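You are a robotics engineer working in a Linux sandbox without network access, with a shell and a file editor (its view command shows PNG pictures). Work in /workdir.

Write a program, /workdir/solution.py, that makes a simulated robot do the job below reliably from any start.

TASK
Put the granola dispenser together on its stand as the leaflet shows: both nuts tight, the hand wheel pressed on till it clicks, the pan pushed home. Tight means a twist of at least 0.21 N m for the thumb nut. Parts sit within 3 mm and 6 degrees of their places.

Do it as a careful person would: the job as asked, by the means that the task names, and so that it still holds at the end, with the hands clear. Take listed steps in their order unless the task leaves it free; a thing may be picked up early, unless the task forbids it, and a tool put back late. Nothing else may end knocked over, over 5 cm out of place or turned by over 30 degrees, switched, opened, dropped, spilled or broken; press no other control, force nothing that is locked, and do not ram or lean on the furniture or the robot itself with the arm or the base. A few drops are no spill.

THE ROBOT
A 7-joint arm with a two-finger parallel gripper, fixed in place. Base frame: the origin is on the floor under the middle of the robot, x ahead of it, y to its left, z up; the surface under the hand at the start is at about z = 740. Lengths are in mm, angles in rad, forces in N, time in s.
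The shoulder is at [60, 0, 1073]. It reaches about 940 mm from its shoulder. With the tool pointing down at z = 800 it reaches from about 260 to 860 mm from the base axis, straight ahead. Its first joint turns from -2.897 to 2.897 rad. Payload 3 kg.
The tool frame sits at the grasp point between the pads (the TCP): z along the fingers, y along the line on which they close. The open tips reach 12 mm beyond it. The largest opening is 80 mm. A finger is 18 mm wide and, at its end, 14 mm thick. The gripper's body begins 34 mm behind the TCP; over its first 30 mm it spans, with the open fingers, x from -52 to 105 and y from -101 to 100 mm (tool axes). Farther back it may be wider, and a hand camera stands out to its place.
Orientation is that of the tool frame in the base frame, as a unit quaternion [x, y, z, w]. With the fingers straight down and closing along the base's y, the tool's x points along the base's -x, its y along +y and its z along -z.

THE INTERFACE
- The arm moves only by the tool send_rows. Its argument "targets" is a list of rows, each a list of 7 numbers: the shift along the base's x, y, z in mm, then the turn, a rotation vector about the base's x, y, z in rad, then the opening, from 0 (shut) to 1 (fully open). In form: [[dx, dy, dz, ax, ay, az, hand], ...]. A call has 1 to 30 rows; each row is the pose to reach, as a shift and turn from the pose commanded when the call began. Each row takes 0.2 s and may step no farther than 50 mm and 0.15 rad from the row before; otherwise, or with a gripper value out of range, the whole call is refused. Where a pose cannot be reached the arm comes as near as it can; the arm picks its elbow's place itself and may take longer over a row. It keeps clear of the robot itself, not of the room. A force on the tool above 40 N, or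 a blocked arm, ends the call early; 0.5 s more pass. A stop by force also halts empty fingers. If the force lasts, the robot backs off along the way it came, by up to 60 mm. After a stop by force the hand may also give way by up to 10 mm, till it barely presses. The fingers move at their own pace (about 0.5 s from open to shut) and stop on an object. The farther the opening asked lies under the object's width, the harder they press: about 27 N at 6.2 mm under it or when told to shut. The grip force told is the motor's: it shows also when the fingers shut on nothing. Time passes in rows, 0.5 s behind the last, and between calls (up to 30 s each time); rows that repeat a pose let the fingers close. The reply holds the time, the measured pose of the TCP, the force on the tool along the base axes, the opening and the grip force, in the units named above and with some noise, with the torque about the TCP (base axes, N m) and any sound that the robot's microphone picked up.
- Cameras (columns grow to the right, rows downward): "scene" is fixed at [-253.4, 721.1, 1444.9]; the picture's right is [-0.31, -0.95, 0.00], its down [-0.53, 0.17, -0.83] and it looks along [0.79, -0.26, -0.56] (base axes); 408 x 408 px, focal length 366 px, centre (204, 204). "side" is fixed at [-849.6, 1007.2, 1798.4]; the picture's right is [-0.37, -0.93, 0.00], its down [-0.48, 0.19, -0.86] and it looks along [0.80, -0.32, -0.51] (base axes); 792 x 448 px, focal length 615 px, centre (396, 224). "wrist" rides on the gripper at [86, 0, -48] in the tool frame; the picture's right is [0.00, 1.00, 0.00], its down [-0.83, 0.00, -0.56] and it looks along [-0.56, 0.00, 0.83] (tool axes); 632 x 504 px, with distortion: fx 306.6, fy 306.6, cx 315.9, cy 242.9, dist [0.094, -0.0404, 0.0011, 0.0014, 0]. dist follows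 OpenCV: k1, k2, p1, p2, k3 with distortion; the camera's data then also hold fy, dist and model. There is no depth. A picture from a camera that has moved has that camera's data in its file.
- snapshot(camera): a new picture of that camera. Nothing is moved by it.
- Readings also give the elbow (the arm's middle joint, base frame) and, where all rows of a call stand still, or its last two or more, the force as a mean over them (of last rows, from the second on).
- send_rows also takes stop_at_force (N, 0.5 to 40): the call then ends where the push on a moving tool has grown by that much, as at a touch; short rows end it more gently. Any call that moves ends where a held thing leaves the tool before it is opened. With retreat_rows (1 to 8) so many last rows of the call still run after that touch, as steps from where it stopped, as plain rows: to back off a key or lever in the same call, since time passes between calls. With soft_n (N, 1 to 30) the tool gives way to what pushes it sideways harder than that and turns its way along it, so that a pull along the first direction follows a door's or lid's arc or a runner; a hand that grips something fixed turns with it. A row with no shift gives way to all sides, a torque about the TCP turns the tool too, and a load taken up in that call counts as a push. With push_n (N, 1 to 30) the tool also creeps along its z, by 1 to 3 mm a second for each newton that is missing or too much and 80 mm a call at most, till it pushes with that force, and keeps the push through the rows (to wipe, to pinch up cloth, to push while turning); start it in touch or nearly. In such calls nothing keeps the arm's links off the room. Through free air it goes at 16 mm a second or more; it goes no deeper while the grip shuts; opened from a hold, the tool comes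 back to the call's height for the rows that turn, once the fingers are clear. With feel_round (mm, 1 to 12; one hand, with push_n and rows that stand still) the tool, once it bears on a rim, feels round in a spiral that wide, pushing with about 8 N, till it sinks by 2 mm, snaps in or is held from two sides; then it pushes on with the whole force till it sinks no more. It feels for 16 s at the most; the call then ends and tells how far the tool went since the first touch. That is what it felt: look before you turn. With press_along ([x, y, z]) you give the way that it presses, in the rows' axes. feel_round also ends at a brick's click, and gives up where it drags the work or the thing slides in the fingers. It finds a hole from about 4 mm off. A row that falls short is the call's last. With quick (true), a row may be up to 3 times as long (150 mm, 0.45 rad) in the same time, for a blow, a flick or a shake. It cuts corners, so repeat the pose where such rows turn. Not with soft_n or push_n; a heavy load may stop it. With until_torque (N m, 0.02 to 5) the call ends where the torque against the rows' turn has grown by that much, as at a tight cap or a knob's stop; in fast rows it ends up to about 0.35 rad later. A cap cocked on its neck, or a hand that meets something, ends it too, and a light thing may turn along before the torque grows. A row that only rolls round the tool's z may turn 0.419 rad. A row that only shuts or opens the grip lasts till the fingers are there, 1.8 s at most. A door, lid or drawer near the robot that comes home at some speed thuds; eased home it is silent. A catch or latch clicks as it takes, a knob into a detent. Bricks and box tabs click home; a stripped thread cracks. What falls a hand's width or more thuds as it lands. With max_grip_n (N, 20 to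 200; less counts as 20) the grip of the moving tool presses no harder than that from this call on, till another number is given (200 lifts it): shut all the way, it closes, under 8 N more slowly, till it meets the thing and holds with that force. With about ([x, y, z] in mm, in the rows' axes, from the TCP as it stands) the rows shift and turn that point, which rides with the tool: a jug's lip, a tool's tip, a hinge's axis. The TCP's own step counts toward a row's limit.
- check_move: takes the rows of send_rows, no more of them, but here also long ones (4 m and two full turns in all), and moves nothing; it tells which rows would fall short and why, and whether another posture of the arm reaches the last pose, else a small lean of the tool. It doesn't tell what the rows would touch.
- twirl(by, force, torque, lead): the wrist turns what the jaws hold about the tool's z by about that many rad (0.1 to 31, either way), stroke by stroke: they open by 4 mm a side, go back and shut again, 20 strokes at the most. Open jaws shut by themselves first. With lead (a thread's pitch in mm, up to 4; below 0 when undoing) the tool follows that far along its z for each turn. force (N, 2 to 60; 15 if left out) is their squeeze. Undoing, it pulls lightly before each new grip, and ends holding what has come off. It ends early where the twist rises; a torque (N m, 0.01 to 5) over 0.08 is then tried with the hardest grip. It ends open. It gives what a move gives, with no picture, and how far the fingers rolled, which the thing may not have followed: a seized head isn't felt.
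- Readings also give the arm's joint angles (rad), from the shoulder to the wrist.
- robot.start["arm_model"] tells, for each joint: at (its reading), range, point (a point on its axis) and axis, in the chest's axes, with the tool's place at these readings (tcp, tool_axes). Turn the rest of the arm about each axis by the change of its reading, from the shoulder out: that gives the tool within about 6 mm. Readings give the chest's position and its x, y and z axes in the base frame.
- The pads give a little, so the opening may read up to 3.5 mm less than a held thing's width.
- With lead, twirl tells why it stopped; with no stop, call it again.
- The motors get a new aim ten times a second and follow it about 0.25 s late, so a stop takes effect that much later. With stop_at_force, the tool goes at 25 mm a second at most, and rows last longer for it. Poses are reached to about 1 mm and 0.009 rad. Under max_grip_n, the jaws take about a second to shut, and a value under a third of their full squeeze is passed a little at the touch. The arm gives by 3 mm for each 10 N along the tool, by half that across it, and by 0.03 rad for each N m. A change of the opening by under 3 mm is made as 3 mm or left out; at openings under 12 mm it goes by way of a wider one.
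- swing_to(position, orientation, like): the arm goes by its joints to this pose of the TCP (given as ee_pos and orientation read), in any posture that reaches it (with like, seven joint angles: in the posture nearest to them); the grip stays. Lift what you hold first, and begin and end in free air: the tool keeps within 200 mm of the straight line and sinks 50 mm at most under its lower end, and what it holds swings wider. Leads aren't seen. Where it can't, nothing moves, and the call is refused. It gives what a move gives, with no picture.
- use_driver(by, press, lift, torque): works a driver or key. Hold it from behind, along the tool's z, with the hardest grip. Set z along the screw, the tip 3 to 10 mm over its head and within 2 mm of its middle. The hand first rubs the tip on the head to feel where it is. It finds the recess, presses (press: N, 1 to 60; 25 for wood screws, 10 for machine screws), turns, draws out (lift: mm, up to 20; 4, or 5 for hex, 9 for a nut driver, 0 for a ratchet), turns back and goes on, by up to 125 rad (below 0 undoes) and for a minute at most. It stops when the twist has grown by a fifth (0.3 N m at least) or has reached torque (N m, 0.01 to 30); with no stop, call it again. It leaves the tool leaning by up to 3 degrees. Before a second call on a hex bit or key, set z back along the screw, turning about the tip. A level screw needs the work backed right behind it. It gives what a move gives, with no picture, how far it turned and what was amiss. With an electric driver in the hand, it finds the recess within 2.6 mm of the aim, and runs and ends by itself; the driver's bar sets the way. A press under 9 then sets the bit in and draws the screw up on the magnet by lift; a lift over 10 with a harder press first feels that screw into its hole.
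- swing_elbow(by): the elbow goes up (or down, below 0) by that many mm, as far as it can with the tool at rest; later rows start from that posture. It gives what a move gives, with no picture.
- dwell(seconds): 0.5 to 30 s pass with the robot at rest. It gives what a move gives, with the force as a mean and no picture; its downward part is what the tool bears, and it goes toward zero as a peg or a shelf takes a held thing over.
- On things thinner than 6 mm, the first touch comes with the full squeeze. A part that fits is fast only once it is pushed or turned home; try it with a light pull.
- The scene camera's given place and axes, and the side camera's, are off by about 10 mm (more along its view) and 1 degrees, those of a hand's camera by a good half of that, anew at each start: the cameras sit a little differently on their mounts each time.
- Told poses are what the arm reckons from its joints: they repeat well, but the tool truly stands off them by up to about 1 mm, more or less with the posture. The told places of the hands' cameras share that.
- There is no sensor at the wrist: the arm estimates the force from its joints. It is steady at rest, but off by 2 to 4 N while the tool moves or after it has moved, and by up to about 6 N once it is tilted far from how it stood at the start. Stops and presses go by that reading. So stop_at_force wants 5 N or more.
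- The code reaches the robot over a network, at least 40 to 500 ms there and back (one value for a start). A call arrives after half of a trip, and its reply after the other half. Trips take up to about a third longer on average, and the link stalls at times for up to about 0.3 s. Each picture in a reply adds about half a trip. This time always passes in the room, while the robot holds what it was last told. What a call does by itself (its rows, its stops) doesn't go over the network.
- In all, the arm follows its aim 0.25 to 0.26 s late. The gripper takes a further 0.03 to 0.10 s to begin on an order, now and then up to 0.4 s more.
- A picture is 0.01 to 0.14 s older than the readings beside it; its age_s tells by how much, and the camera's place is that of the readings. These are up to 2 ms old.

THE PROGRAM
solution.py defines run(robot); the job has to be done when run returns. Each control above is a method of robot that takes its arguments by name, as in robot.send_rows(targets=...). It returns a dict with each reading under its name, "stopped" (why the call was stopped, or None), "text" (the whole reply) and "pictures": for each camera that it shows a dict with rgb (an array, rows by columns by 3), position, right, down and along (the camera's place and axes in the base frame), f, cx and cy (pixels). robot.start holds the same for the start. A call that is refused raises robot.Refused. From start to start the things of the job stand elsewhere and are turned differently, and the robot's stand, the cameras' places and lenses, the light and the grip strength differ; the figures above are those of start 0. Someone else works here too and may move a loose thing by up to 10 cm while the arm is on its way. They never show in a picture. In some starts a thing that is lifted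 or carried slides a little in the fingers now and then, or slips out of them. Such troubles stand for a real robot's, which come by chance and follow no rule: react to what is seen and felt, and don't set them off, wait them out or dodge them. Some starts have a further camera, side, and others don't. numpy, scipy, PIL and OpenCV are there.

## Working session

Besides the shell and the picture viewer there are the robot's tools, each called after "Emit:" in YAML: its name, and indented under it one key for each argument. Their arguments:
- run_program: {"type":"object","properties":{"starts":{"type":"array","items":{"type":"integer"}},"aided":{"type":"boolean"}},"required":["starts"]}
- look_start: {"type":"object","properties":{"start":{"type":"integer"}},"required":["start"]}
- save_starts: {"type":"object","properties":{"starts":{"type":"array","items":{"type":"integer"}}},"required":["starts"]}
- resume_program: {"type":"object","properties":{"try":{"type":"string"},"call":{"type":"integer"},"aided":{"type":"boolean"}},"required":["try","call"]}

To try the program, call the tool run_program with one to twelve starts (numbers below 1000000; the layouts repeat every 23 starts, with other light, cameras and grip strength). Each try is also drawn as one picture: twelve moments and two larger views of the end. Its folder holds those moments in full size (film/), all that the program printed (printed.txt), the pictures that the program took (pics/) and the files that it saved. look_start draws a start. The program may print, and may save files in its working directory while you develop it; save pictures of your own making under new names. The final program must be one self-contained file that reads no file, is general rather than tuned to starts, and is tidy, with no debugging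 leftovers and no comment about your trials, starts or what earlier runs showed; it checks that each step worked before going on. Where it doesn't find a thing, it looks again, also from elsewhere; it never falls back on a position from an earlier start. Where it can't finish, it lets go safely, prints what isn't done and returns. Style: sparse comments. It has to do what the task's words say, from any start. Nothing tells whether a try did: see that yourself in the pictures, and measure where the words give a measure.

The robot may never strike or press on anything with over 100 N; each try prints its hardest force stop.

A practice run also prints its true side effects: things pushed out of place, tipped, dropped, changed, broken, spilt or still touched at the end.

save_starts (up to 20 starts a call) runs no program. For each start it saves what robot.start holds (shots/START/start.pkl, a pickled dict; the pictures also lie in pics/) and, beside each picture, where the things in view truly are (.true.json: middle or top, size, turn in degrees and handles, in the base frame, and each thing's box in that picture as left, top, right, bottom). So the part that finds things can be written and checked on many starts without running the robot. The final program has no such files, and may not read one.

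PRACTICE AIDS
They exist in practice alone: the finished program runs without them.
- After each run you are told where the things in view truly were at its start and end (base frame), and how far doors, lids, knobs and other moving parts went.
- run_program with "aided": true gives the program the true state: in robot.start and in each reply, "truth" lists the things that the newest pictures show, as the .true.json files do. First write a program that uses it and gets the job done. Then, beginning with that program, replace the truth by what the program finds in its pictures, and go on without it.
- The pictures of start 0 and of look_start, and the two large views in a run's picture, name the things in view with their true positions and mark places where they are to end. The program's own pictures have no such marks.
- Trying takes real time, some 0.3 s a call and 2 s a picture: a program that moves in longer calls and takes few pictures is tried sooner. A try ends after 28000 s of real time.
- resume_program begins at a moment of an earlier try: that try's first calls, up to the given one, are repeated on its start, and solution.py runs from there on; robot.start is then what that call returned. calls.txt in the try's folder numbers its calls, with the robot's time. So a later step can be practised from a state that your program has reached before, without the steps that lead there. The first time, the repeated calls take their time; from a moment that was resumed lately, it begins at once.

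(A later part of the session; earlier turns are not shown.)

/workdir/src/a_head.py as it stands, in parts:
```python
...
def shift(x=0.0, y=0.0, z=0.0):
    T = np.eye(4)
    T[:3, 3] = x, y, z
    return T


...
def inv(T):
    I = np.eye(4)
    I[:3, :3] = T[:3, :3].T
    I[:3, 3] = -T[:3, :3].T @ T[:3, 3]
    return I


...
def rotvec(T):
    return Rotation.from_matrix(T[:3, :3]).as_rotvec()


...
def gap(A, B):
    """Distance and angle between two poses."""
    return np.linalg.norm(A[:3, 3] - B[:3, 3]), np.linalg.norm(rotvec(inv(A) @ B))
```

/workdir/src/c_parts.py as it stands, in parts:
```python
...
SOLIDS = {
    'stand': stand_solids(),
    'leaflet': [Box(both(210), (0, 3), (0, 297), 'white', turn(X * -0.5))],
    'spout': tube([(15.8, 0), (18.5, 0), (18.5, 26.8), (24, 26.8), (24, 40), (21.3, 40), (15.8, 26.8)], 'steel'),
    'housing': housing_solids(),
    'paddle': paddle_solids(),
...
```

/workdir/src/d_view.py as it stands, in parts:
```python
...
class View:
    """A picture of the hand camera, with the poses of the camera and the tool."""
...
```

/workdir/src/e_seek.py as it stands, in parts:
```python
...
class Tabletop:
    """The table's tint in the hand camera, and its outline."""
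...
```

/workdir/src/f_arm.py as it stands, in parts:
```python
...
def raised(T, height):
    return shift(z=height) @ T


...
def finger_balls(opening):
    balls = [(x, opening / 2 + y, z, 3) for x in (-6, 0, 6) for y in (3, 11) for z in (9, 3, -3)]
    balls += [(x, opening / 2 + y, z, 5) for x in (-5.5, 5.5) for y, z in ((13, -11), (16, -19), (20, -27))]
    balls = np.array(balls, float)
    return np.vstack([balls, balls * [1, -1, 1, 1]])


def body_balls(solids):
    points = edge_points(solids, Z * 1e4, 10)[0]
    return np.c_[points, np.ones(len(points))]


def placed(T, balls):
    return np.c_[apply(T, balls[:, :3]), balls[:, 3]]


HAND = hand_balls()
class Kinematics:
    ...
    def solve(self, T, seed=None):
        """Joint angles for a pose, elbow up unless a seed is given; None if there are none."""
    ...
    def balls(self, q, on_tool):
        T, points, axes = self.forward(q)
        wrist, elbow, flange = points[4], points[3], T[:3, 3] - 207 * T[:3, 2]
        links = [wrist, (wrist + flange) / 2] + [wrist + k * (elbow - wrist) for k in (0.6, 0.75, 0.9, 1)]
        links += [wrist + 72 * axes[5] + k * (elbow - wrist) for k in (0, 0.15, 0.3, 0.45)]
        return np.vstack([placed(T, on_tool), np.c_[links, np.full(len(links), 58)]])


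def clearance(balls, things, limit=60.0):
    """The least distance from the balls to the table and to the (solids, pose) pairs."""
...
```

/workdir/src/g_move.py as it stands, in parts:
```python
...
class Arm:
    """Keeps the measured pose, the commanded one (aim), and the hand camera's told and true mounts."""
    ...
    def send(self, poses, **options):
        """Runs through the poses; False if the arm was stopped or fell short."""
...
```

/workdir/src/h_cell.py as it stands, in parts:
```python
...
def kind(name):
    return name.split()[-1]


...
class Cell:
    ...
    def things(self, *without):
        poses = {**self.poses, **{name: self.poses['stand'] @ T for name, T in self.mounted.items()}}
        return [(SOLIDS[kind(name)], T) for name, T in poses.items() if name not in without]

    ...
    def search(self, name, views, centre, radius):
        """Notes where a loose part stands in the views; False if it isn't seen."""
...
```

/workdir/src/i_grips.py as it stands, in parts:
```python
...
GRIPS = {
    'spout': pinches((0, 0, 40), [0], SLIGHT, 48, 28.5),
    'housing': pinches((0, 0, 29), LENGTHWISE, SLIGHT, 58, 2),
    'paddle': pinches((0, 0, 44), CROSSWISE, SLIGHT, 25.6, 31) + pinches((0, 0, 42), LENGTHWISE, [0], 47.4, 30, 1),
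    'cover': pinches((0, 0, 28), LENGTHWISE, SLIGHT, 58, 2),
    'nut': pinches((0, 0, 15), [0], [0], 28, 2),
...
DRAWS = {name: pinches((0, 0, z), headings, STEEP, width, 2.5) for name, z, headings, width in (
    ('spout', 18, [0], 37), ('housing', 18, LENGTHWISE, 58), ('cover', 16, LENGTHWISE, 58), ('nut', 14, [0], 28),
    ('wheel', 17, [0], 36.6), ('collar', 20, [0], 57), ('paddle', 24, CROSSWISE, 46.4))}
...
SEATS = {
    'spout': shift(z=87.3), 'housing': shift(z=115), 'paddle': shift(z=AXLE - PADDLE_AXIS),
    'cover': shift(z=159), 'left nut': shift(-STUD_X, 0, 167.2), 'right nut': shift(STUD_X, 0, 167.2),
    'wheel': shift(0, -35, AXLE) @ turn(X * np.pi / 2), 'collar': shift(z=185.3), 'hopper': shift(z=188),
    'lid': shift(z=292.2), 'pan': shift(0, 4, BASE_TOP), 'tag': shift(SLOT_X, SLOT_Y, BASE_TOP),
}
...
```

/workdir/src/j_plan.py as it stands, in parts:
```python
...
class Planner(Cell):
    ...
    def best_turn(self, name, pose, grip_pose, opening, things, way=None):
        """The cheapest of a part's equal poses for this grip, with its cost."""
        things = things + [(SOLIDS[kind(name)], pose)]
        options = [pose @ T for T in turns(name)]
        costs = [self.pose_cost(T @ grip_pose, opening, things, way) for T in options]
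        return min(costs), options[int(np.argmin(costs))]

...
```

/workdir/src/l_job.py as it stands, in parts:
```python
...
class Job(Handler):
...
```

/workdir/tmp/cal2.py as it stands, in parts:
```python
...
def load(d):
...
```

```bash
cd /workdir; cat > tmp/brief.sh <<'E'
#!/bin/bash
# brief.sh rundir...
for d in "$@"; do echo "== $d"; grep -E "RAISED|left the tool|heard|^measure ->|^STATE|^lower ->|^feel ->|^press ->|grasp -> \(False|^choose_draw ->|^calibrate|^relocate|sight ->|^NOTE" $d/log.txt | sed 's/np.float64//g; s/ stand .*//; s/^  \(#[0-9]*\) send.* \(t[0-9]*\) p\(\[[^]]*\]\).*\] o/\1 \2 \3 o/' | awk '/^sight/{split($0,a," "); if (a[5]^2+a[6]^2+a[7]^2<6 && a[9]^2+a[10]^2+a[11]^2<9) next} {print}' | sed -E 's/([0-9]\.[0-9][0-9])[0-9]+/\1/g' | cut -c1-150; done
E
chmod +x tmp/brief.sh; tmp/brief.sh runs/016_start1 runs/016_start25 runs/016_start29
```

```text
== runs/016_start1
calibrate [0.96 0.91 0.93 0.86 0.91 0.93 0.81] 639.5 399.5 740.0 / 0.1 -0.0 -45.0 mount 5.4 -3.1 -11.4 / -0.3 -1.2 -0.3
STATE survey call 15
lower -> ((-0.45), '0.7 0.2 -0.5 / 0.1 -0.2 -0.1')
measure -> ((0.68), '0.1 0.6 0.4 / 1.4 -1.7 -0.0')
STATE spout call 34
lower -> ((49.74), '0.2 0.4 49.7 / 0.1 0.0 -0.1')
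lower -> ((49.17), '0.5 0.4 49.2 / 0.0 -0.2 0.1')
lower -> ((50.06), '0.3 0.5 50.1 / 0.3 0.1 -0.1')
lower -> ((68.62), '-0.7 -0.3 68.6 / -0.1 0.4 0.6')
feel -> ((-0.08), '-0.1 1.1 -0.1 / 0.1 -0.4 0.2')
measure -> ((0.82), '-0.2 -0.4 0.0 / -0.2 0.1 0.1')
STATE housing call 74
sight -> in hand -5.4 -0.2 0.1 / -0.3 7.7 -0.2
lower -> ((0.40), '-0.4 -0.2 0.4 / 0.0 0.3 0.0')
measure -> ((0.58), '-1.1 0.8 -1.8 / 1.1 4.9 0.5')
STATE paddle call 93
sight -> in hand 0.3 -0.2 -8.1 / 0.0 0.2 -0.1
sight -> in hand 0.3 -0.2 -8.1 / -0.0 0.2 -0.1
lower -> ((0.70), '0.0 0.4 0.7 / -0.1 -0.0 -0.2')
measure -> ((0.85), '0.6 -0.1 0.2 / -0.1 -0.4 -0.0')
STATE cover call 112
relocate left nut
grasp -> (False, 't0/a0 w28')
lower -> ((6.87), '0.4 -0.6 6.9 / 0.2 -0.1 0.1')
measure -> ((0.82), '0.1 -0.1 0.3 / 0.0 -0.0 0.0')
measure -> ((0.86), '0.1 -0.2 0.0 / 0.0 0.0 0.0')
measure -> ((0.85), '0.1 -0.2 0.0 / 0.0 -0.0 0.0')
measure -> ((0.86), '0.1 -0.1 0.0 / 0.0 -0.0 0.0')
measure -> ((0.88), '0.1 -0.2 0.0 / 0.0 0.0 -0.0')
measure -> ((0.87), '0.1 -0.2 0.0 / 0.0 0.0 -0.0')
measure -> ((0.87), '0.1 -0.2 -0.0 / 0.0 -0.0 -0.0')
measure -> ((0.89), '0.3 -0.1 -0.2 / 0.2 0.0 0.0')
STATE leftnut call 209
lower -> ((7.43), '-0.2 -0.7 7.4 / -0.0 -0.0 0.1')
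measure -> ((0.81), '-0.0 -0.2 -0.2 / 0.0 -0.0 -0.0')
measure -> ((0.79), '-0.1 -0.3 0.1 / 0.0 -0.0 0.0')
measure -> ((0.85), '-0.1 -0.2 -0.1 / 0.1 -0.0 0.0')
measure -> ((0.84), '-0.1 -0.2 0.1 / 0.0 -0.0 -0.0')
measure -> ((0.86), '-0.1 -0.2 -0.1 / 0.0 -0.0 -0.0')
measure -> ((0.79), '-0.1 -0.2 0.1 / 0.0 -0.0 -0.0')
measure -> ((0.83), '-0.1 -0.1 -0.1 / 0.1 -0.0 -0.0')
measure -> ((0.88), '0.1 -0.4 -0.2 / 0.3 -0.6 0.0')
STATE rightnut call 306
sight -> in hand 0.7 -0.5 1.5 / -0.5 -3.8 -0.0
#321 t701 [602.8, 361.6, 891.4] o36.2 g40.2 heard: snap stopped in row 16: FORCE
lower -> ((0.69), '1.0 -0.8 0.7 / -0.1 -0.2 0.2')
measure -> ((0.75), '0.8 -0.4 -0.7 / 0.1 -0.3 0.0')
STATE wheel call 325
lower -> ((0.61), '-0.2 -0.1 0.6 / -0.1 -0.1 0.2')
measure -> ((0.94), '-0.6 -0.2 0.7 / -0.0 -0.0 -0.0')
STATE collar call 344
sight -> in hand 1.3 2.3 -1.2 / 1.0 -0.6 -0.0
sight -> in hand 1.5 2.3 -1.3 / 1.0 -0.7 -0.0
lower -> ((-0.02), '0.5 -0.1 -0.0 / -0.2 0.1 0.0')
measure -> ((0.71), '-0.6 1.0 0.7 / 0.6 0.7 -0.0')
STATE hopper call 363
choose_draw -> ((8.5), 't-45/a0 w21.8')
lower -> ((-0.47), '0.3 0.3 -0.5 / -0.1 -0.3 -0.1')
measure -> ((0.97), '0.5 -0.1 -0.9 / -0.1 0.0 0.0')
STATE lid call 385
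choose_draw -> (inf, None)
pick RAISED Failed('no grip within reach')
== runs/016_start25
calibrate [0.9  0.81 0.82 0.82 0.8  0.84 0.73] 640.3 400.8 740.0 / 0.2 -0.0 -44.9 mount 6.5 0.5 -3.2 / 0.2 0.0 -0.6
STATE survey call 14
lower -> ((-0.05), '0.2 -0.0 -0.1 / -0.0 0.1 -0.2')
measure -> ((0.79), '-0.4 -0.0 -0.1 / 0.4 0.2 -0.0')
STATE spout call 33
lower -> ((50.03), '-0.9 -0.1 50.0 / 0.2 0.3 -0.4')
lower -> ((50.32), '-0.7 0.4 50.3 / 0.1 -0.0 -0.1')
lower -> ((69.01), '0.6 0.2 69.0 / -0.4 0.0 -0.1')
feel -> ((0.22), '-2.0 0.5 0.2 / -0.2 0.4 -0.1')
measure -> ((0.81), '-0.1 -0.1 0.2 / -0.4 -0.1 -0.3')
STATE housing call 65
lower -> ((0.10), '0.2 0.0 0.1 / -0.2 0.0 0.0')
measure -> ((0.8), '0.2 0.0 -0.3 / -0.2 1.0 0.2')
STATE paddle call 84
#94 t206 [398.5, 637.6, 917.5] o0.0 g27.1 stopped in row 5: the held thing left the tool
relocate cover
lower -> ((5.93), '-0.4 -0.1 5.9 / 0.1 -0.1 -0.2')
lower -> ((0.33), '-0.9 0.2 0.3 / 0.0 0.1 -0.1')
measure -> ((0.7), '0.4 -0.1 0.4 / -0.2 -0.1 -0.4')
STATE cover call 121
lower -> ((15.31), '0.0 0.7 15.3 / -0.1 -0.4 -0.0')
feel -> ((6.31), '3.2 -1.5 6.3 / -0.3 -0.2 -0.0')
measure -> ((0.82), '0.4 -0.4 0.9 / 0.0 0.0 0.0')
measure -> ((0.82), '0.4 -0.4 -0.0 / 0.0 0.0 -0.0')
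measure -> ((0.85), '0.4 -0.3 0.0 / 0.0 0.0 -0.0')
measure -> ((0.85), '0.5 -0.3 -0.0 / 0.0 0.0 -0.0')
measure -> ((0.82), '0.4 -0.4 0.0 / 0.0 0.0 -0.0')
measure -> ((0.86), '0.4 -0.3 0.0 / 0.0 0.0 -0.0')
measure -> ((0.84), '0.4 -0.3 -0.0 / 0.0 0.0 -0.0')
measure -> ((0.82), '0.4 -0.3 -0.0 / 0.0 0.0 -0.0')
measure -> ((0.78), '0.4 -0.3 -0.3 / 0.0 0.0 -0.0')
measure -> ((0.82), '0.4 -0.3 -0.3 / 0.0 0.0 -0.0')
measure -> ((0.81), '0.6 -0.3 -0.3 / 0.2 0.1 0.0')
STATE leftnut call 344
lower -> ((15.72), '-0.9 0.7 15.7 / 0.4 0.1 0.1')
feel -> ((7.03), '2.1 -1.1 7.0 / 0.4 0.2 0.1')
measure -> ((0.77), '0.2 -0.5 0.5 / 0.1 -0.0 -0.0')
measure -> ((0.79), '0.2 -0.5 -0.1 / 0.1 -0.0 0.0')
measure -> ((0.77), '0.2 -0.5 -0.0 / 0.1 -0.0 0.0')
measure -> ((0.76), '0.2 -0.4 0.1 / 0.0 -0.0 0.0')
measure -> ((0.81), '0.3 -0.5 0.0 / 0.1 -0.0 0.0')
measure -> ((0.82), '0.2 -0.4 -0.1 / 0.1 -0.0 0.0')
measure -> ((0.81), '0.2 -0.5 0.0 / 0.1 -0.0 -0.0')
measure -> ((0.83), '0.2 -0.5 0.1 / 0.1 -0.0 -0.0')
measure -> ((0.81), '0.1 -0.3 0.3 / 0.4 -0.3 0.0')
STATE rightnut call 515
#531 t961 [603.7, 362.5, 892.9] o35.8 g36.6 heard: snap stopped in row 16: FORCE
lower -> ((0.00), '0.5 -0.3 0.0 / 0.0 0.0 -0.2')
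measure -> ((0.65), '0.6 -0.4 -1.4 / 0.0 -0.5 0.0')
STATE wheel call 535
lower -> ((-0.25), '0.1 0.3 -0.3 / 0.0 -0.1 0.1')
measure -> ((0.92), '-0.4 -0.3 0.1 / -0.1 -0.0 -0.0')
STATE collar call 554
lower -> ((-0.14), '0.8 -0.0 -0.1 / 0.2 0.1 -0.1')
measure -> ((0.66), '0.4 -0.7 -0.2 / -0.2 0.2 0.0')
STATE hopper call 573
lower -> ((-1.17), '0.5 0.2 -1.2 / -0.0 -0.5 -0.1')
measure -> ((0.97), '0.7 0.6 -0.9 / 0.0 -0.1 0.0')
STATE lid call 595
choose_draw -> (inf, None)
pick RAISED Failed('no grip within reach')
== runs/016_start29
calibrate [0.86 0.91 0.84 0.85 0.85 0.91 0.8 ] 735.3 30.1 740.0 / 0.1 -0.0 -90.0 mount -2.3 0.5 -3.8 / -0.3 -0.2 0.6
STATE survey call 15
lower -> ((-0.78), '0.5 -0.3 -0.8 / 0.1 -0.1 0.1')
measure -> ((0.83), '-0.6 -0.6 -0.2 / 0.1 0.2 -0.0')
STATE spout call 34
lower -> ((50.38), '-0.0 -0.1 50.4 / -0.2 0.1 0.1')
lower -> ((0.41), '-0.5 -0.1 0.4 / 0.0 -0.4 -0.4')
measure -> ((0.83), '-0.4 -0.1 0.2 / -0.1 0.1 -0.3')
STATE housing call 59
lower -> ((0.34), '0.1 0.3 0.3 / -0.1 -0.0 0.2')
measure -> ((0.88), '1.6 1.2 -0.7 / -0.1 -6.5 0.2')
STATE paddle call 78
lower -> ((0.19), '-0.0 0.2 0.2 / 0.0 0.1 0.0')
measure -> ((0.78), '0.2 0.5 0.3 / -0.3 0.2 0.3')
STATE cover call 97
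lower -> ((16.24), '-0.8 -0.3 16.2 / -0.3 0.1 0.4')
feel -> ((7.44), '2.3 0.1 7.4 / -0.1 0.1 0.1')
measure -> ((0.84), '-0.1 -0.1 0.4 / 0.0 -0.0 0.0')
measure -> ((0.86), '-0.1 -0.1 0.0 / 0.0 -0.0 0.0')
measure -> ((0.86), '-0.0 -0.1 -0.0 / 0.0 -0.0 -0.0')
measure -> ((0.86), '-0.1 0.0 0.0 / 0.0 -0.0 0.0')
measure -> ((0.88), '-0.1 -0.0 0.0 / 0.0 -0.0 0.0')
measure -> ((0.89), '-0.1 -0.0 0.0 / 0.0 -0.0 0.0')
measure -> ((0.88), '0.6 0.4 0.1 / -0.0 -0.4 0.0')
STATE leftnut call 173
lower -> ((15.66), '-0.1 0.0 15.7 / -0.0 -0.0 -0.1')
feel -> ((6.56), '1.8 0.4 6.6 / 0.0 -0.1 0.2')
measure -> ((0.84), '-0.0 0.0 1.0 / -0.0 -0.0 0.0')
measure -> ((0.84), '-0.1 0.1 -0.0 / -0.0 -0.0 -0.0')
measure -> ((0.88), '-0.0 -0.0 0.1 / -0.0 -0.0 0.0')
measure -> ((0.86), '-0.1 0.0 -0.0 / -0.0 -0.0 0.0')
measure -> ((0.87), '-0.1 0.0 0.0 / -0.0 -0.0 0.0')
measure -> ((0.86), '-0.2 -0.0 0.0 / 0.0 -0.0 0.0')
measure -> ((0.87), '-0.2 -0.0 0.0 / 0.0 -0.0 -0.0')
measure -> ((0.85), '-0.1 0.2 -0.1 / 0.2 -0.3 0.0')
STATE rightnut call 259
#275 t568 [682.7, 30.8, 892.0] o36.2 g27.1 heard: snap stopped in row 16: FORCE
lower -> ((-0.48), '0.3 -0.1 -0.5 / -0.0 0.0 -0.1')
measure -> ((0.73), '0.5 0.5 -1.1 / -0.2 1.3 0.0')
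STATE wheel call 279
lower -> ((-0.03), '0.3 0.3 -0.0 / 0.0 0.2 -0.1')
measure -> ((0.88), '0.2 0.4 0.9 / -0.1 -0.2 0.0')
STATE collar call 298
lower -> ((0.93), '0.0 0.3 0.9 / 0.1 0.1 0.2')
measure -> ((0.7), '1.1 1.1 0.7 / 0.0 -0.1 0.0')
STATE hopper call 318
lower -> ((0.61), '0.8 -0.1 0.6 / -0.0 -0.3 0.2')
measure -> ((0.81), '1.0 0.2 0.2 / 0.1 -0.6 -0.0')
STATE lid call 337
choose_draw -> (inf, None)
pick RAISED Failed('no grip within reach')
```

```bash
cd /workdir; short(){ sed 's/p\[[0-9.]*, [-0-9.]*, /z/; s/F\[[^]]*\] //; s/T\[[^,]*,[^,]*,/T/; s/{.until_torque.: \([0-9.]*\)}/u\1/; s/np.float64//g' | cut -c1-120; }; sed -n '/STATE cover/,/STATE leftnut/p' runs/016_start25/log.txt | grep -E "until|dwell|measure ->" | short | awk '/dwell/{printf " %s",$6;next}{printf "\n%s",$0}' | sed 's/stopped in row \([0-9]*\):.*\(asked\|for\)/STOP\1/' | cut -c1-170; echo; sed -n '/STATE spout/,/STATE housing/p' runs/016_start25/log.txt | grep -A30 -m1 "^lower" | grep -v "fit\|^sight" | cut -c1-170
```

```text
measure -> ((0.82), '0.4 -0.4 0.9 / 0.0 0.0 0.0')
  #143 send_7 u0.5 t309 z928.5] T -0.11] o27.4 g38.0 
  #145 send_7 u0.5 t314 z929.6] T -0.04] o28.3 g38.0 
  #147 send_7 u0.5 t319 z929.0] T -0.16] o28.1 g37.8 
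  #149 send_7 u0.5 t324 z927.8] T -0.06] o27.2 g38.0 
  #151 send_7 u0.5 t328 z928.5] T 0.05] o28.1 g37.7 
measure -> ((0.82), '0.4 -0.4 -0.0 / 0.0 0.0 -0.0')
  #154 send_7 u0.5 t334 z927.8] T -0.11] o28.3 g38.0 
  #156 send_7 u0.5 t339 z927.3] T 0.01] o27.2 g37.4 
  #158 send_7 u0.5 t344 z927.0] T -0.19] o27.7 g38.0 
  #160 send_7 u0.5 t349 z926.6] T 0.02] o28.3 g38.4 
  #162 send_7 u0.5 t353 z926.3] T -0.03] o27.5 g37.9 
measure -> ((0.85), '0.4 -0.3 0.0 / 0.0 0.0 -0.0')
  #165 send_7 u0.5 t359 z926.1] T -0.11] o27.4 g38.1 
  #167 send_7 u0.5 t364 z925.9] T -0.22] o28.3 g38.0 
  #169 send_7 u0.5 t369 z925.6] T -0.22] o28.1 g37.7 
  #171 send_7 u0.5 t374 z924.8] T -0.17] o27.2 g37.3 
  #173 send_7 u0.5 t379 z925.5] T -0.18] o27.9 g38.2 
measure -> ((0.85), '0.5 -0.3 -0.0 / 0.0 0.0 -0.0')
  #176 send_7 u0.5 t384 z924.0] T -0.06] o28.3 g37.9 
  #178 send_7 u0.5 t389 z924.2] T -0.17] o27.5 g38.3 
measure -> ((0.82), '0.4 -0.4 0.0 / 0.0 0.0 -0.0')
  #181 send_7 u0.5 t395 z923.8] T -0.1] o27.4 g37.9 
measure -> ((0.86), '0.4 -0.3 0.0 / 0.0 0.0 -0.0')
  #184 send_7 u0.5 t400 z923.5] T -0.14] o28.3 g37.4 
measure -> ((0.84), '0.4 -0.3 -0.0 / 0.0 0.0 -0.0')
  #187 send_7 u0.5 t406 z923.9] T -0.04] o28.1 g38.4 
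measure -> ((0.82), '0.4 -0.3 -0.0 / 0.0 0.0 -0.0')
  #191 send_30 u0.28 t415 z923.1] T -0.08] o27.2 g37.5 STOP11 z923.1] z923.1] z923.0] z923.0] z923.0] z923.0]
  #203 send_30 u0.28 t435 z922.2] T -0.13] o27.2 g38.0 
  #206 send_30 u0.28 t446 z922.0] T -0.04] o28.3 g38.0 
  #209 send_30 u0.28 t452 z922.6] T -0.23] o27.7 g37.7 STOP6 z922.6] z922.6] z922.6] z922.6] z922.7] z922.7]
  #221 send_30 u0.28 t467 z922.7] T -0.3] o27.2 g38.2 STOP4 z922.7] z922.7] z922.7] z922.7] z922.7] z922.7]
measure -> ((0.78), '0.4 -0.3 -0.3 / 0.0 0.0 -0.0')
  #234 send_30 u0.28 t483 z923.2] T -0.15] o27.2 g37.5 STOP6 z923.2] z923.2] z923.2] z923.2] z923.2] z923.2]
  #246 send_30 u0.28 t498 z922.5] T -0.32] o27.2 g38.2 STOP7 z922.5] z922.5] z922.5] z922.6] z922.5] z922.5]
  #258 send_30 u0.28 t514 z922.5] T -0.31] o27.2 g38.1 STOP8 z922.5] z922.5] z922.5] z922.5] z922.5] z922.6]
  #270 send_30 u0.28 t530 z922.5] T -0.26] o27.2 g37.6 STOP9 z922.5] z922.5] z922.5] z922.5] z922.5] z922.5]
  #282 send_30 u0.28 t544 z922.4] T -0.31] o28.3 g37.8 STOP3 z922.5] z922.5] z922.5] z922.5] z922.5] z922.5]
measure -> ((0.82), '0.4 -0.3 -0.3 / 0.0 0.0 -0.0')
  #295 send_30 u0.28 t559 z922.6] T -0.34] o28.3 g38.0 STOP3 z922.6] z922.6] z922.6] z922.6] z922.6] z922.6]
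  #307 send_30 u0.28 t573 z922.7] T -0.32] o28.3 g37.9 STOP2 z922.7] z922.7] z922.7] z922.7] z922.7] z922.7]
  #319 send_30 u0.28 t587 z922.9] T -0.35] o28.3 g37.7 STOP3 z922.9] z922.9] z922.8] z922.8] z922.8] z922.8]
  #331 send_30 u0.28 t603 z922.7] T -0.26] o27.2 g37.4 STOP9 z922.7] z922.7] z922.7] z922.7] z922.7] z922.7]
measure -> ((0.81), '0.6 -0.3 -0.3 / 0.2 0.1 0.0')

lower 68
  #48 send_2  t109 p[640.2, 399.1, 955.2] F[-1.2, 0.2, 0.4] T[-0.03, -0.03, -0.09] o57.8 g38.0 
  #49 send_30 {'stop_at_force': 6} t113 p[639.8, 400.0, 934.2] F[-1.3, 0.5, 2.9] T[0.04, 0.02, -0.03] o57.8 g38.0 stopped in row 14: FORCE
  #50 send_25 {'stop_at_force': 6} t114 p[639.3, 399.5, 933.9] F[-2.0, 2.0, 2.9] T[0.04, 0.02, -0.06] o57.8 g38.1 stopped in row 3: FORCE
lower -> (np.float64(50.03024448399209), '-0.9 -0.1 50.0 / 0.2 0.3 -0.4')
  #51 send_4  t116 p[640.9, 397.2, 957.4] F[-2.0, 0.3, -1.5] T[0.0, -0.08, -0.2] o57.8 g38.1 
lower 68
  #53 send_1  t120 p[639.2, 399.7, 956.4] F[-0.2, -0.4, -0.9] T[-0.04, 0.03, -0.14] o57.8 g37.9 
  #54 send_30 {'stop_at_force': 6} t123 p[639.6, 400.0, 935.6] F[-1.6, -0.8, 1.8] T[0.12, 0.13, -0.12] o57.8 g37.8 stopped in row 15: FORCE
  #55 send_25 {'stop_at_force': 6} t125 p[639.6, 400.0, 935.6] F[-2.2, 2.1, 0.1] T[-0.12, -0.08, -0.12] o57.8 g38.1 stopped in row 3: FORCE
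lower -> (np.float64(50.32057016088627), '-0.7 0.4 50.3 / 0.1 -0.0 -0.1')
  #56 send_4  t126 p[639.9, 398.3, 958.9] F[-1.9, 0.5, -2.0] T[-0.02, -0.15, 0.03] o57.8 g38.0 
lower 68
  #58 send_1  t128 p[639.8, 398.4, 956.5] F[-1.7, 1.0, -0.5] T[-0.07, -0.18, 0.0] o57.8 g38.1 
  #59 send_30 {'stop_at_force': 6} t130 p[640.4, 398.6, 954.4] F[-2.4, -0.1, -0.4] T[-0.1, -0.09, 0.03] o57.8 g37.9 stopped in row 6: FORCE
  #60 send_30 {'stop_at_force': 6} t131 p[640.8, 398.8, 954.4] F[-1.2, -0.2, -0.2] T[-0.14, -0.21, 0.03] o57.8 g37.8 stopped in row 5: FORCE
lower -> (np.float64(69.013624878592), '0.6 0.2 69.0 / -0.4 0.0 -0.1')
feel
  #61 send_2 {'push_n': 7, 'feel_round': 3} t140 p[639.4, 400.9, 885.6] F[-0.4, -0.9, 1.8] T[-0.08, -0.02, -0.05] o57.8 g38.0 the tool went since the first touch: [-1.2, 
feel -> (np.float64(0.22084482152482465), '-2.0 0.5 0.2 / -0.2 0.4 -0.1')
  #62 send_3  t142 p[639.3, 401.0, 885.6] F[-0.6, -0.8, 1.4] T[0.0, -0.01, -0.02] o67.7 g0.1 
  #63 send_3  t143 p[640.4, 399.6, 896.9] F[-1.8, -1.2, -0.2] T[0.0, -0.21, -0.2] o67.7 g0.2 
  #64 send_5  t145 p[645.2, 394.5, 936.9] F[0.0, 0.3, -1.6] T[-0.12, 0.17, -0.09] o67.7 g0.1 
```

```bash
cd /workdir; cat > tmp/st.py <<'E'
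exec(open('/workdir/tmp/off.py').read())
import types
six=lambda T:' '.join(f'{v:.1f}' for v in T[:3,3])+' / '+' '.join(f'{v:.1f}' for v in np.degrees(rotvec(T)))
tl=lambda g:g and f't{np.degrees(np.arcsin(-g.pose[2,0])):.0f}/a{np.degrees(gap(g.pose,g.entry)[1]):.0f}'
def state(path):
    d=pickle.load(open(path,'rb'));j=Job.__new__(Job);a=j.arm=Arm.__new__(Arm)
    a.kin=j.kin=Kinematics.__new__(Kinematics);a.kin.__dict__=d['kin'];a.mount=d['mount'];a.told_mount=d['told'];a.aim=a.pose=d['pose'];a.opening=40;a.joints=j.kin.solve(a.pose)
    j.poses,j.mounted=d['poses'],d['mounted'];j.held=j.in_hand=None
    j.table=Tabletop.__new__(Tabletop);j.table.__dict__=d['table'];return j
def lv(d,n):
    v=View.__new__(View);v.__dict__=pickle.load(open(f'{d}/v{n:03d}.pkl','rb'));v.image=v.rgb.astype(np.float32);return v
E
cat > tmp/p1.py <<'E'
exec(open('/workdir/tmp/st.py').read())
for r in('016_start1','016_start29','015_start0'):
    j=state(f'runs/{r}/state_lid.pkl');S=j.poses['stand'];print(r,six(S),six(j.poses['pan']))
    for g in GRIPS['pan'][::2]:
        T=S@shift(y=-40)@SEATS['pan']@g.pose
        for h in(0,12,30,55):
            at=raised(T,h);q=j.kin.solve(at)
            print(tl(g),h,round(clearance(j.kin.balls(q,HAND),j.things()),1),round(clearance(placed(at,finger_balls(34)),j.things()),1),end=' | ')
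        print()
E
python3 tmp/p1.py
```

```text
016_start1 639.7 399.7 740.0 / 0.2 -0.0 -45.0 498.9 705.5 739.7 / -0.0 -0.0 44.8
t15/a0 0 21.8 9.8 | t15/a0 12 14.4 21.8 | t15/a0 30 9.8 39.1 | t15/a0 55 3.8 55.6 | 
t20/a0 0 26.5 9.9 | t20/a0 12 21.4 21.9 | t20/a0 30 15.1 39.9 | t20/a0 55 6.6 57.3 | 
016_start29 734.7 30.3 739.9 / -0.2 0.3 -90.1 832.0 405.0 739.8 / -0.1 0.1 0.2
t15/a0 0 21.9 10.5 | t15/a0 12 14.6 22.5 | t15/a0 30 10.0 39.2 | t15/a0 55 4.2 55.9 | 
t20/a0 0 26.4 10.6 | t20/a0 12 21.5 22.6 | t20/a0 30 15.3 40.0 | t20/a0 55 7.1 57.6 | 
015_start0 639.3 399.0 741.1 / -0.0 0.2 -45.1 465.3 722.9 740.1 / -0.0 -0.0 51.8
t15/a0 0 21.8 11.3 | t15/a0 12 14.5 23.3 | t15/a0 30 9.9 39.1 | t15/a0 55 4.0 55.8 | 
t20/a0 0 26.5 11.5 | t20/a0 12 21.5 23.5 | t20/a0 30 15.2 40.0 | t20/a0 55 6.8 57.4 | 
```

```bash
cd /workdir; cat > tmp/nut.py <<'E'
import re,sys
for d in sys.argv[1:]:
    print('\n==',d,end='')
    for l in open(d+'/log.txt'):
        m=re.search(r'T\[[^,]*,[^,]*, ([-\d.]+)\] o([\d.]+)',l)
        if 'until_torque\': 0.2' in l or 'until_torque\': 0.3' in l:
            s=re.search(r'in row (\d+)',l);print('\n',l.split()[0],m[1],'o'+m[2],'STOP'+s[1] if s else '',end=' ')
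        elif 'dwell' in l: print(m[1],end=' ')
        elif re.search(r'send_1 ',l): print(f'[{m[1]} o{m[2]}]',end=' ')
        elif l.startswith('STATE') and 'nut' in l: print('\n'+l.strip(),end='')
        if 'crack' in l: print('CRACK')
E
python3 tmp/nut.py runs/016_start1 runs/016_start25 runs/016_start29 | cut -c1-150; grep -m1 "#221" runs/016_start25/log.txt; sed -n '/STATE lid/,$p' runs/016_start1/log.txt | head; grep "seek pan" runs/016*/log.txt
```

```text
== runs/016_start1[-0.05 o57.8] 
 #184 0.09 o27.0  
 #187 0.1 o27.8  
 #190 -0.05 o28.0 STOP26 0.22 0.18 [0.28 o28.0] 0.16 0.25 [0.35 o28.0] 0.22 0.31 [0.3 o28.2] 
 #202 0.06 o27.5 STOP2 0.39 0.32 
STATE leftnut call 209
 #278 0.07 o27.5  
 #281 0.02 o28.2  
 #284 -0.09 o27.0 STOP22 0.13 0.08 [0.23 o27.0] 0.12 0.06 [0.39 o27.0] 0.27 0.23 [0.4 o27.0] 
 #296 0.11 o27.7 STOP2 0.26 0.37 [0.59 o27.7] 0.43 0.28 
STATE rightnut call 306
== runs/016_start25[-0.14 o57.8] [0.0 o57.8] 
 #191 -0.08 o27.2 STOP11 -0.1 -0.08 [-0.01 o27.2] -0.01 -0.01 [-0.03 o27.2] -0.07 -0.06 [0.02 o27.2] 
 #203 -0.13 o27.2  
 #206 -0.04 o28.3  
 #209 -0.23 o27.7 STOP6 -0.1 -0.05 [0.27 o27.7] 0.03 -0.07 [0.11 o27.7] -0.06 -0.04 [0.28 o27.9] 
 #221 -0.3 o27.2 STOP4 -0.17 0.04 [0.42 o27.2] 0.27 0.19 [0.4 o27.2] 0.19 0.08 [0.48 o27.2] 
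 #234 -0.15 o27.2 STOP6 0.06 0.02 [0.37 o27.2] 0.22 0.06 [0.39 o27.2] 0.23 0.12 [0.45 o27.4] 
 #246 -0.32 o27.2 STOP7 -0.2 -0.24 [0.2 o27.2] 0.01 0.0 [0.53 o27.2] 0.22 0.23 [0.41 o27.4] 
 #258 -0.31 o27.2 STOP8 -0.21 -0.06 [0.29 o27.2] 0.14 0.11 [0.41 o27.2] 0.2 0.11 [0.39 o27.5] 
 #270 -0.26 o27.2 STOP9 -0.08 -0.09 [0.55 o27.2] 0.3 0.27 [0.48 o27.4] 0.23 0.21 [0.4 o27.5] 
 #282 -0.31 o28.3 STOP3 -0.24 -0.09 [0.17 o28.3] -0.04 0.07 [0.19 o28.3] 0.07 -0.02 [0.11 o28.1] 
 #295 -0.34 o28.3 STOP3 -0.24 -0.18 [0.01 o28.3] -0.06 -0.19 [0.06 o28.3] 0.03 -0.12 [0.15 o28.1] 
 #307 -0.32 o28.3 STOP2 -0.24 -0.18 [0.08 o28.3] -0.09 -0.12 [0.13 o28.3] 0.01 0.05 [-0.08 o28.1] 
 #319 -0.35 o28.3 STOP3 -0.25 -0.12 [0.22 o28.3] 0.12 0.07 [0.07 o28.3] -0.02 0.0 [0.08 o28.1] 
 #331 -0.26 o27.2 STOP9 -0.15 -0.08 [0.35 o27.2] 0.13 0.07 [0.58 o27.4] 0.36 0.33 
STATE leftnut call 344
 #414 -0.13 o27.2  
 #417 0.0 o28.1  
 #420 -0.05 o28.1 STOP16 -0.04 0.09 [0.11 o28.1] 0.07 0.03 [0.12 o28.1] 0.02 0.06 [0.18 o28.1] 
 #432 -0.31 o27.2 STOP2 -0.14 0.04 [0.31 o27.2] -0.09 0.15 [0.42 o27.2] 0.27 0.24 [0.36 o27.2] 
 #444 -0.31 o27.2 STOP4 -0.12 -0.13 [0.18 o27.2] -0.08 -0.03 [0.2 o27.2] 0.16 0.11 [0.54 o27.2] 
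 #457 -0.18 o27.2 STOP5 -0.3 0.0 [0.22 o27.2] -0.16 -0.14 [0.5 o27.2] 0.2 0.18 [0.45 o27.2] 
 #469 -0.22 o27.2 STOP6 0.05 0.0 [0.51 o27.2] 0.35 0.11 [0.38 o27.2] 0.28 -0.02 [0.44 o27.2] 
 #481 -0.37 o28.1 STOP3 -0.08 -0.28 [0.05 o28.1] -0.19 -0.24 [0.1 o27.9] -0.14 -0.16 [0.05 o27.7] 
 #493 -0.36 o28.3 STOP2 -0.25 0.06 [0.05 o28.1] 0.0 -0.08 [0.16 o28.1] -0.16 -0.19 [-0.06 o27.7] 
 #505 -0.07 o27.2 STOP8 -0.16 -0.14 [0.61 o27.2] 0.32 0.36 
STATE rightnut call 515
== runs/016_start29
 #166 0.34 o28.3 STOP12 0.36 0.37 
STATE leftnut call 173
 #243 -0.16 o28.3  
 #246 0.22 o27.2  
 #249 -0.11 o27.2 STOP6 -0.05 0.26 [0.54 o27.2] 0.35 0.37 
STATE rightnut call 259
  #221 send_30 {'until_torque': 0.28} t467 p[594.4, 446.0, 922.7] F[-2.8, -0.8, -0.1] T[-0.15, -0.2, -0.3] o27.2 g38.2 stopped in row 4: the torque grew by the amount asked
STATE lid call 385
pick pan
choose_draw pan
choose_draw -> (inf, None)
pick RAISED Failed('no grip within reach')
Traceback (most recent call last):
  File "solution.py", line 1588, in run
    for n in SEATS: j.mount(n);_save(j,n.replace(' ',''))
                    ~~~~~~~^^^
  File "solution.py", line 1499, in mount
runs/016_start1/log.txt:    seek pan 0.84 498.9 705.5 739.7 / -0.0 -0.0 44.8
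runs/016_start25/log.txt:    seek pan 0.73 466.7 724.4 739.9 / -0.1 0.1 59.4
runs/016_start29/log.txt:    seek pan 0.73 832.0 405.0 739.8 / -0.1 0.1 0.2
```

```bash
cd /workdir; cat > tmp/p1.py <<'E'
exec(open('/workdir/tmp/st.py').read())
for r in('016_start1','016_start29','016_start25','015_start0'):
    j=state(f'runs/{r}/state_lid.pkl');S=j.poses['stand'];print(r,six(S),six(j.poses['pan']),six(inv(S)@j.poses['leaflet']))
    tg=S@shift(y=-40)@SEATS['pan'];th=j.things('pan')
    for g in GRIPS['pan']:
        print(tl(g),round(j.best_turn('pan',j.poses['pan'],g.entry,g.opening,th)[0],1),round(j.best_turn('pan',tg,g.pose,g.width+8,th,Z)[0],1),end=' | ')
    print()
    print([(tl(g),g.width,round(c,1)) for g in DRAWS['pan'] if (c:=j.best_turn('pan',j.poses['pan'],g.entry,g.opening,th)[0])<99])
    body=body_balls(SOLIDS['pan']);print({n:round(clearance(placed(raised(j.poses['pan'],5),body),[(SOLIDS[kind(n)],T)]),1) for n,T in j.poses.items()})
E
python3 tmp/p1.py
```

```text
016_start1 639.7 399.7 740.0 / 0.2 -0.0 -45.0 498.9 705.5 739.7 / -0.0 -0.0 44.8 -285.2 186.0 -0.8 / -0.1 0.0 -3.5
t15/a0 inf 3.3 | t15/a0 inf 3.3 | t20/a0 inf 2.3 | t20/a0 inf 2.3 | 
[('t10/a0', 22, np.float64(4.6)), ('t10/a0', 22, np.float64(4.6)), ('t20/a0', 22, np.float64(3.8)), ('t20/a0', 22, np.float64(3.8)), ('t25/a0', 22, np.float64(4.2)), ('t25/a0', 22, np.float64(4.2)), ('t30/a0', 22, np.float64(3.7)), ('t30/a0', 22, np.float64(3.7)), ('t-10/a0', 22, np.float64(5.0)), ('t-10/a0', 22, np.float64(5.0)), ('t-20/a0', 22, np.float64(4.2)), ('t-20/a0', 22, np.float64(4.2)), ('t-30/a0', 22, np.float64(4.1)), ('t-30/a0', 22, np.float64(4.1)), ('t-35/a0', 22, np.float64(3.7)), ('t-35/a0', 22, np.float64(3.7)), ('t-40/a0', 22, np.float64(4.3)), ('t-40/a0', 22, np.float64(4.3)), ('t-45/a0', 22, np.float64(3.9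)), ('t-45/a0', 22, np.float64(3.9)), ('t-50/a0', 22, np.float64(4.9)), ('t-50/a0', 22, np.float64(4.9)), ('t20/a0', 2.5, np.float64(2.4)), ('t20/a0', 2.5, np.float64(2.4)), ('t25/a0', 2.5, np.float64(1.5)), ('t25/a0', 2.5, np.float64(1.5)), ('t30/a0', 2.5, np.float64(2.3)), ('t30/a0', 2.5, np.float64(2.3)), ('t-20/a0', 2.5, np.float64(2.7)), ('t-20/a0', 2.5, np.float64(2.7)), ('t-30/a0', 2.5, np.float64(1.3)), ('t-30/a0', 2.5, np.float64(1.3)), ('t-35/a0', 2.5, np.float64(1.4)), ('t-35/a0', 2.5, np.float64(1.4)), ('t-40/a0', 2.5, np.float64(1.6)), ('t-40/a0', 2.5, np.float64(1.6)), ('t-45/a0', 2.5, np.float64(2.1)), ('t-45/a0', 2.5, np.float64(2.1)), ('t-50/a0', 2.5, np.float64(4.7)), ('t-50/a0', 2.5, np.float64(4.7))]
{'stand': np.float64(3.7), 'leaflet': np.float64(3.7), 'block': np.float64(3.7), 'tag': np.float64(3.7), 'drainer': np.float64(3.7), 'pan': np.float64(-1.0)}
016_start29 734.7 30.3 739.9 / -0.2 0.3 -90.1 832.0 405.0 739.8 / -0.1 0.1 0.2 -315.5 180.2 -0.9 / 0.2 -0.1 -1.9
t15/a0 inf 3.0 | t15/a0 inf 3.0 | t20/a0 inf 2.1 | t20/a0 inf 2.1 | 
[('t20/a0', 22, np.float64(3.8)), ('t20/a0', 22, np.float64(3.8)), ('t25/a0', 22, np.float64(2.1)), ('t25/a0', 22, np.float64(2.1)), ('t30/a0', 22, np.float64(2.4)), ('t30/a0', 22, np.float64(2.4)), ('t-20/a0', 22, np.float64(4.1)), ('t-20/a0', 22, np.float64(4.1)), ('t-30/a0', 22, np.float64(1.6)), ('t-30/a0', 22, np.float64(1.6)), ('t-35/a0', 22, np.float64(1.4)), ('t-35/a0', 22, np.float64(1.4)), ('t-40/a0', 22, np.float64(1.6)), ('t-40/a0', 22, np.float64(1.6)), ('t-45/a0', 22, np.float64(2.0)), ('t-45/a0', 22, np.float64(2.0)), ('t-50/a0', 22, np.float64(4.2)), ('t-50/a0', 22, np.float64(4.2))]
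{'stand': np.float64(3.7), 'leaflet': np.float64(3.7), 'block': np.float64(3.7), 'tag': np.float64(3.7), 'drainer': np.float64(3.7), 'pan': np.float64(-1.0)}
016_start25 640.2 401.3 740.6 / 0.2 0.1 -44.9 466.7 724.4 739.9 / -0.1 0.1 59.4 -296.3 201.2 -1.2 / -0.0 0.2 2.0
t15/a0 inf 3.3 | t15/a0 inf 3.3 | t20/a0 inf 2.3 | t20/a0 inf 2.3 | 
[('t20/a0', 2.5, np.float64(1.2)), ('t20/a0', 2.5, np.float64(1.2)), ('t25/a0', 2.5, np.float64(1.1)), ('t25/a0', 2.5, np.float64(1.1)), ('t30/a0', 2.5, np.float64(2.2)), ('t30/a0', 2.5, np.float64(2.2)), ('t-20/a0', 2.5, np.float64(1.6)), ('t-20/a0', 2.5, np.float64(1.6)), ('t-30/a0', 2.5, np.float64(1.4)), ('t-30/a0', 2.5, np.float64(1.4)), ('t-35/a0', 2.5, np.float64(1.5)), ('t-35/a0', 2.5, np.float64(1.5)), ('t-40/a0', 2.5, np.float64(1.7)), ('t-40/a0', 2.5, np.float64(1.7)), ('t-45/a0', 2.5, np.float64(2.2)), ('t-45/a0', 2.5, np.float64(2.2)), ('t-50/a0', 2.5, np.float64(4.4)), ('t-50/a0', 2.5, np.float64(4.4))]
{'stand': np.float64(3.8), 'leaflet': np.float64(3.8), 'block': np.float64(3.8), 'tag': np.float64(3.8), 'drainer': np.float64(3.8), 'pan': np.float64(-1.0)}
015_start0 639.3 399.0 741.1 / -0.0 0.2 -45.1 465.3 722.9 740.1 / -0.0 -0.0 51.8 -323.8 205.5 -1.5 / 0.1 -0.3 -2.8
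t15/a0 inf 3.1 | t15/a0 inf 3.1 | t20/a0 inf 2.2 | t20/a0 inf 2.2 | 
[('t10/a0', 22, np.float64(3.1)), ('t10/a0', 22, np.float64(3.1)), ('t20/a0', 22, np.float64(1.3)), ('t20/a0', 22, np.float64(1.3)), ('t25/a0', 22, np.float64(1.3)), ('t25/a0', 22, np.float64(1.3)), ('t30/a0', 22, np.float64(2.1)), ('t30/a0', 22, np.float64(2.1)), ('t-10/a0', 22, np.float64(3.6)), ('t-10/a0', 22, np.float64(3.6)), ('t-20/a0', 22, np.float64(1.8)), ('t-20/a0', 22, np.float64(1.8)), ('t-30/a0', 22, np.float64(1.7)), ('t-30/a0', 22, np.float64(1.7)), ('t-35/a0', 22, np.float64(1.7)), ('t-35/a0', 22, np.float64(1.7)), ('t-40/a0', 22, np.float64(1.7)), ('t-40/a0', 22, np.float64(1.7)), ('t-45/a0', 22, np.float64(2.2)), ('t-45/a0', 22, np.float64(2.2)), ('t-50/a0', 22, np.float64(4.6)), ('t-50/a0', 22, np.float64(4.6)), ('t20/a0', 2.5, np.float64(1.6)), ('t20/a0', 2.5, np.float64(1.6)), ('t25/a0', 2.5, np.float64(1.2)), ('t25/a0', 2.5, np.float64(1.2)), ('t30/a0', 2.5, np.float64(2.2)), ('t30/a0', 2.5, np.float64(2.2)), ('t-20/a0', 2.5, np.float64(1.9)), ('t-20/a0', 2.5, np.float64(1.9)), ('t-30/a0', 2.5, np.float64(1.3)), ('t-30/a0', 2.5, np.float64(1.3)), ('t-35/a0', 2.5, np.float64(1.4)), ('t-35/a0', 2.5, np.float64(1.4)), ('t-40/a0', 2.5, np.float64(1.7)), ('t-40/a0', 2.5, np.float64(1.7)), ('t-45/a0', 2.5, np.float64(2.1)), ('t-45/a0', 2.5, np.float64(2.1)), ('t-50/a0', 2.5, np.float64(4.2)), ('t-50/a0', 2.5, np.float64(4.2))]
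{'stand': np.float64(4.0), 'leaflet': np.float64(4.0), 'block': np.float64(4.0), 'tag': np.float64(4.0), 'drainer': np.float64(4.0), 'pan': np.float64(-1.0)}
```

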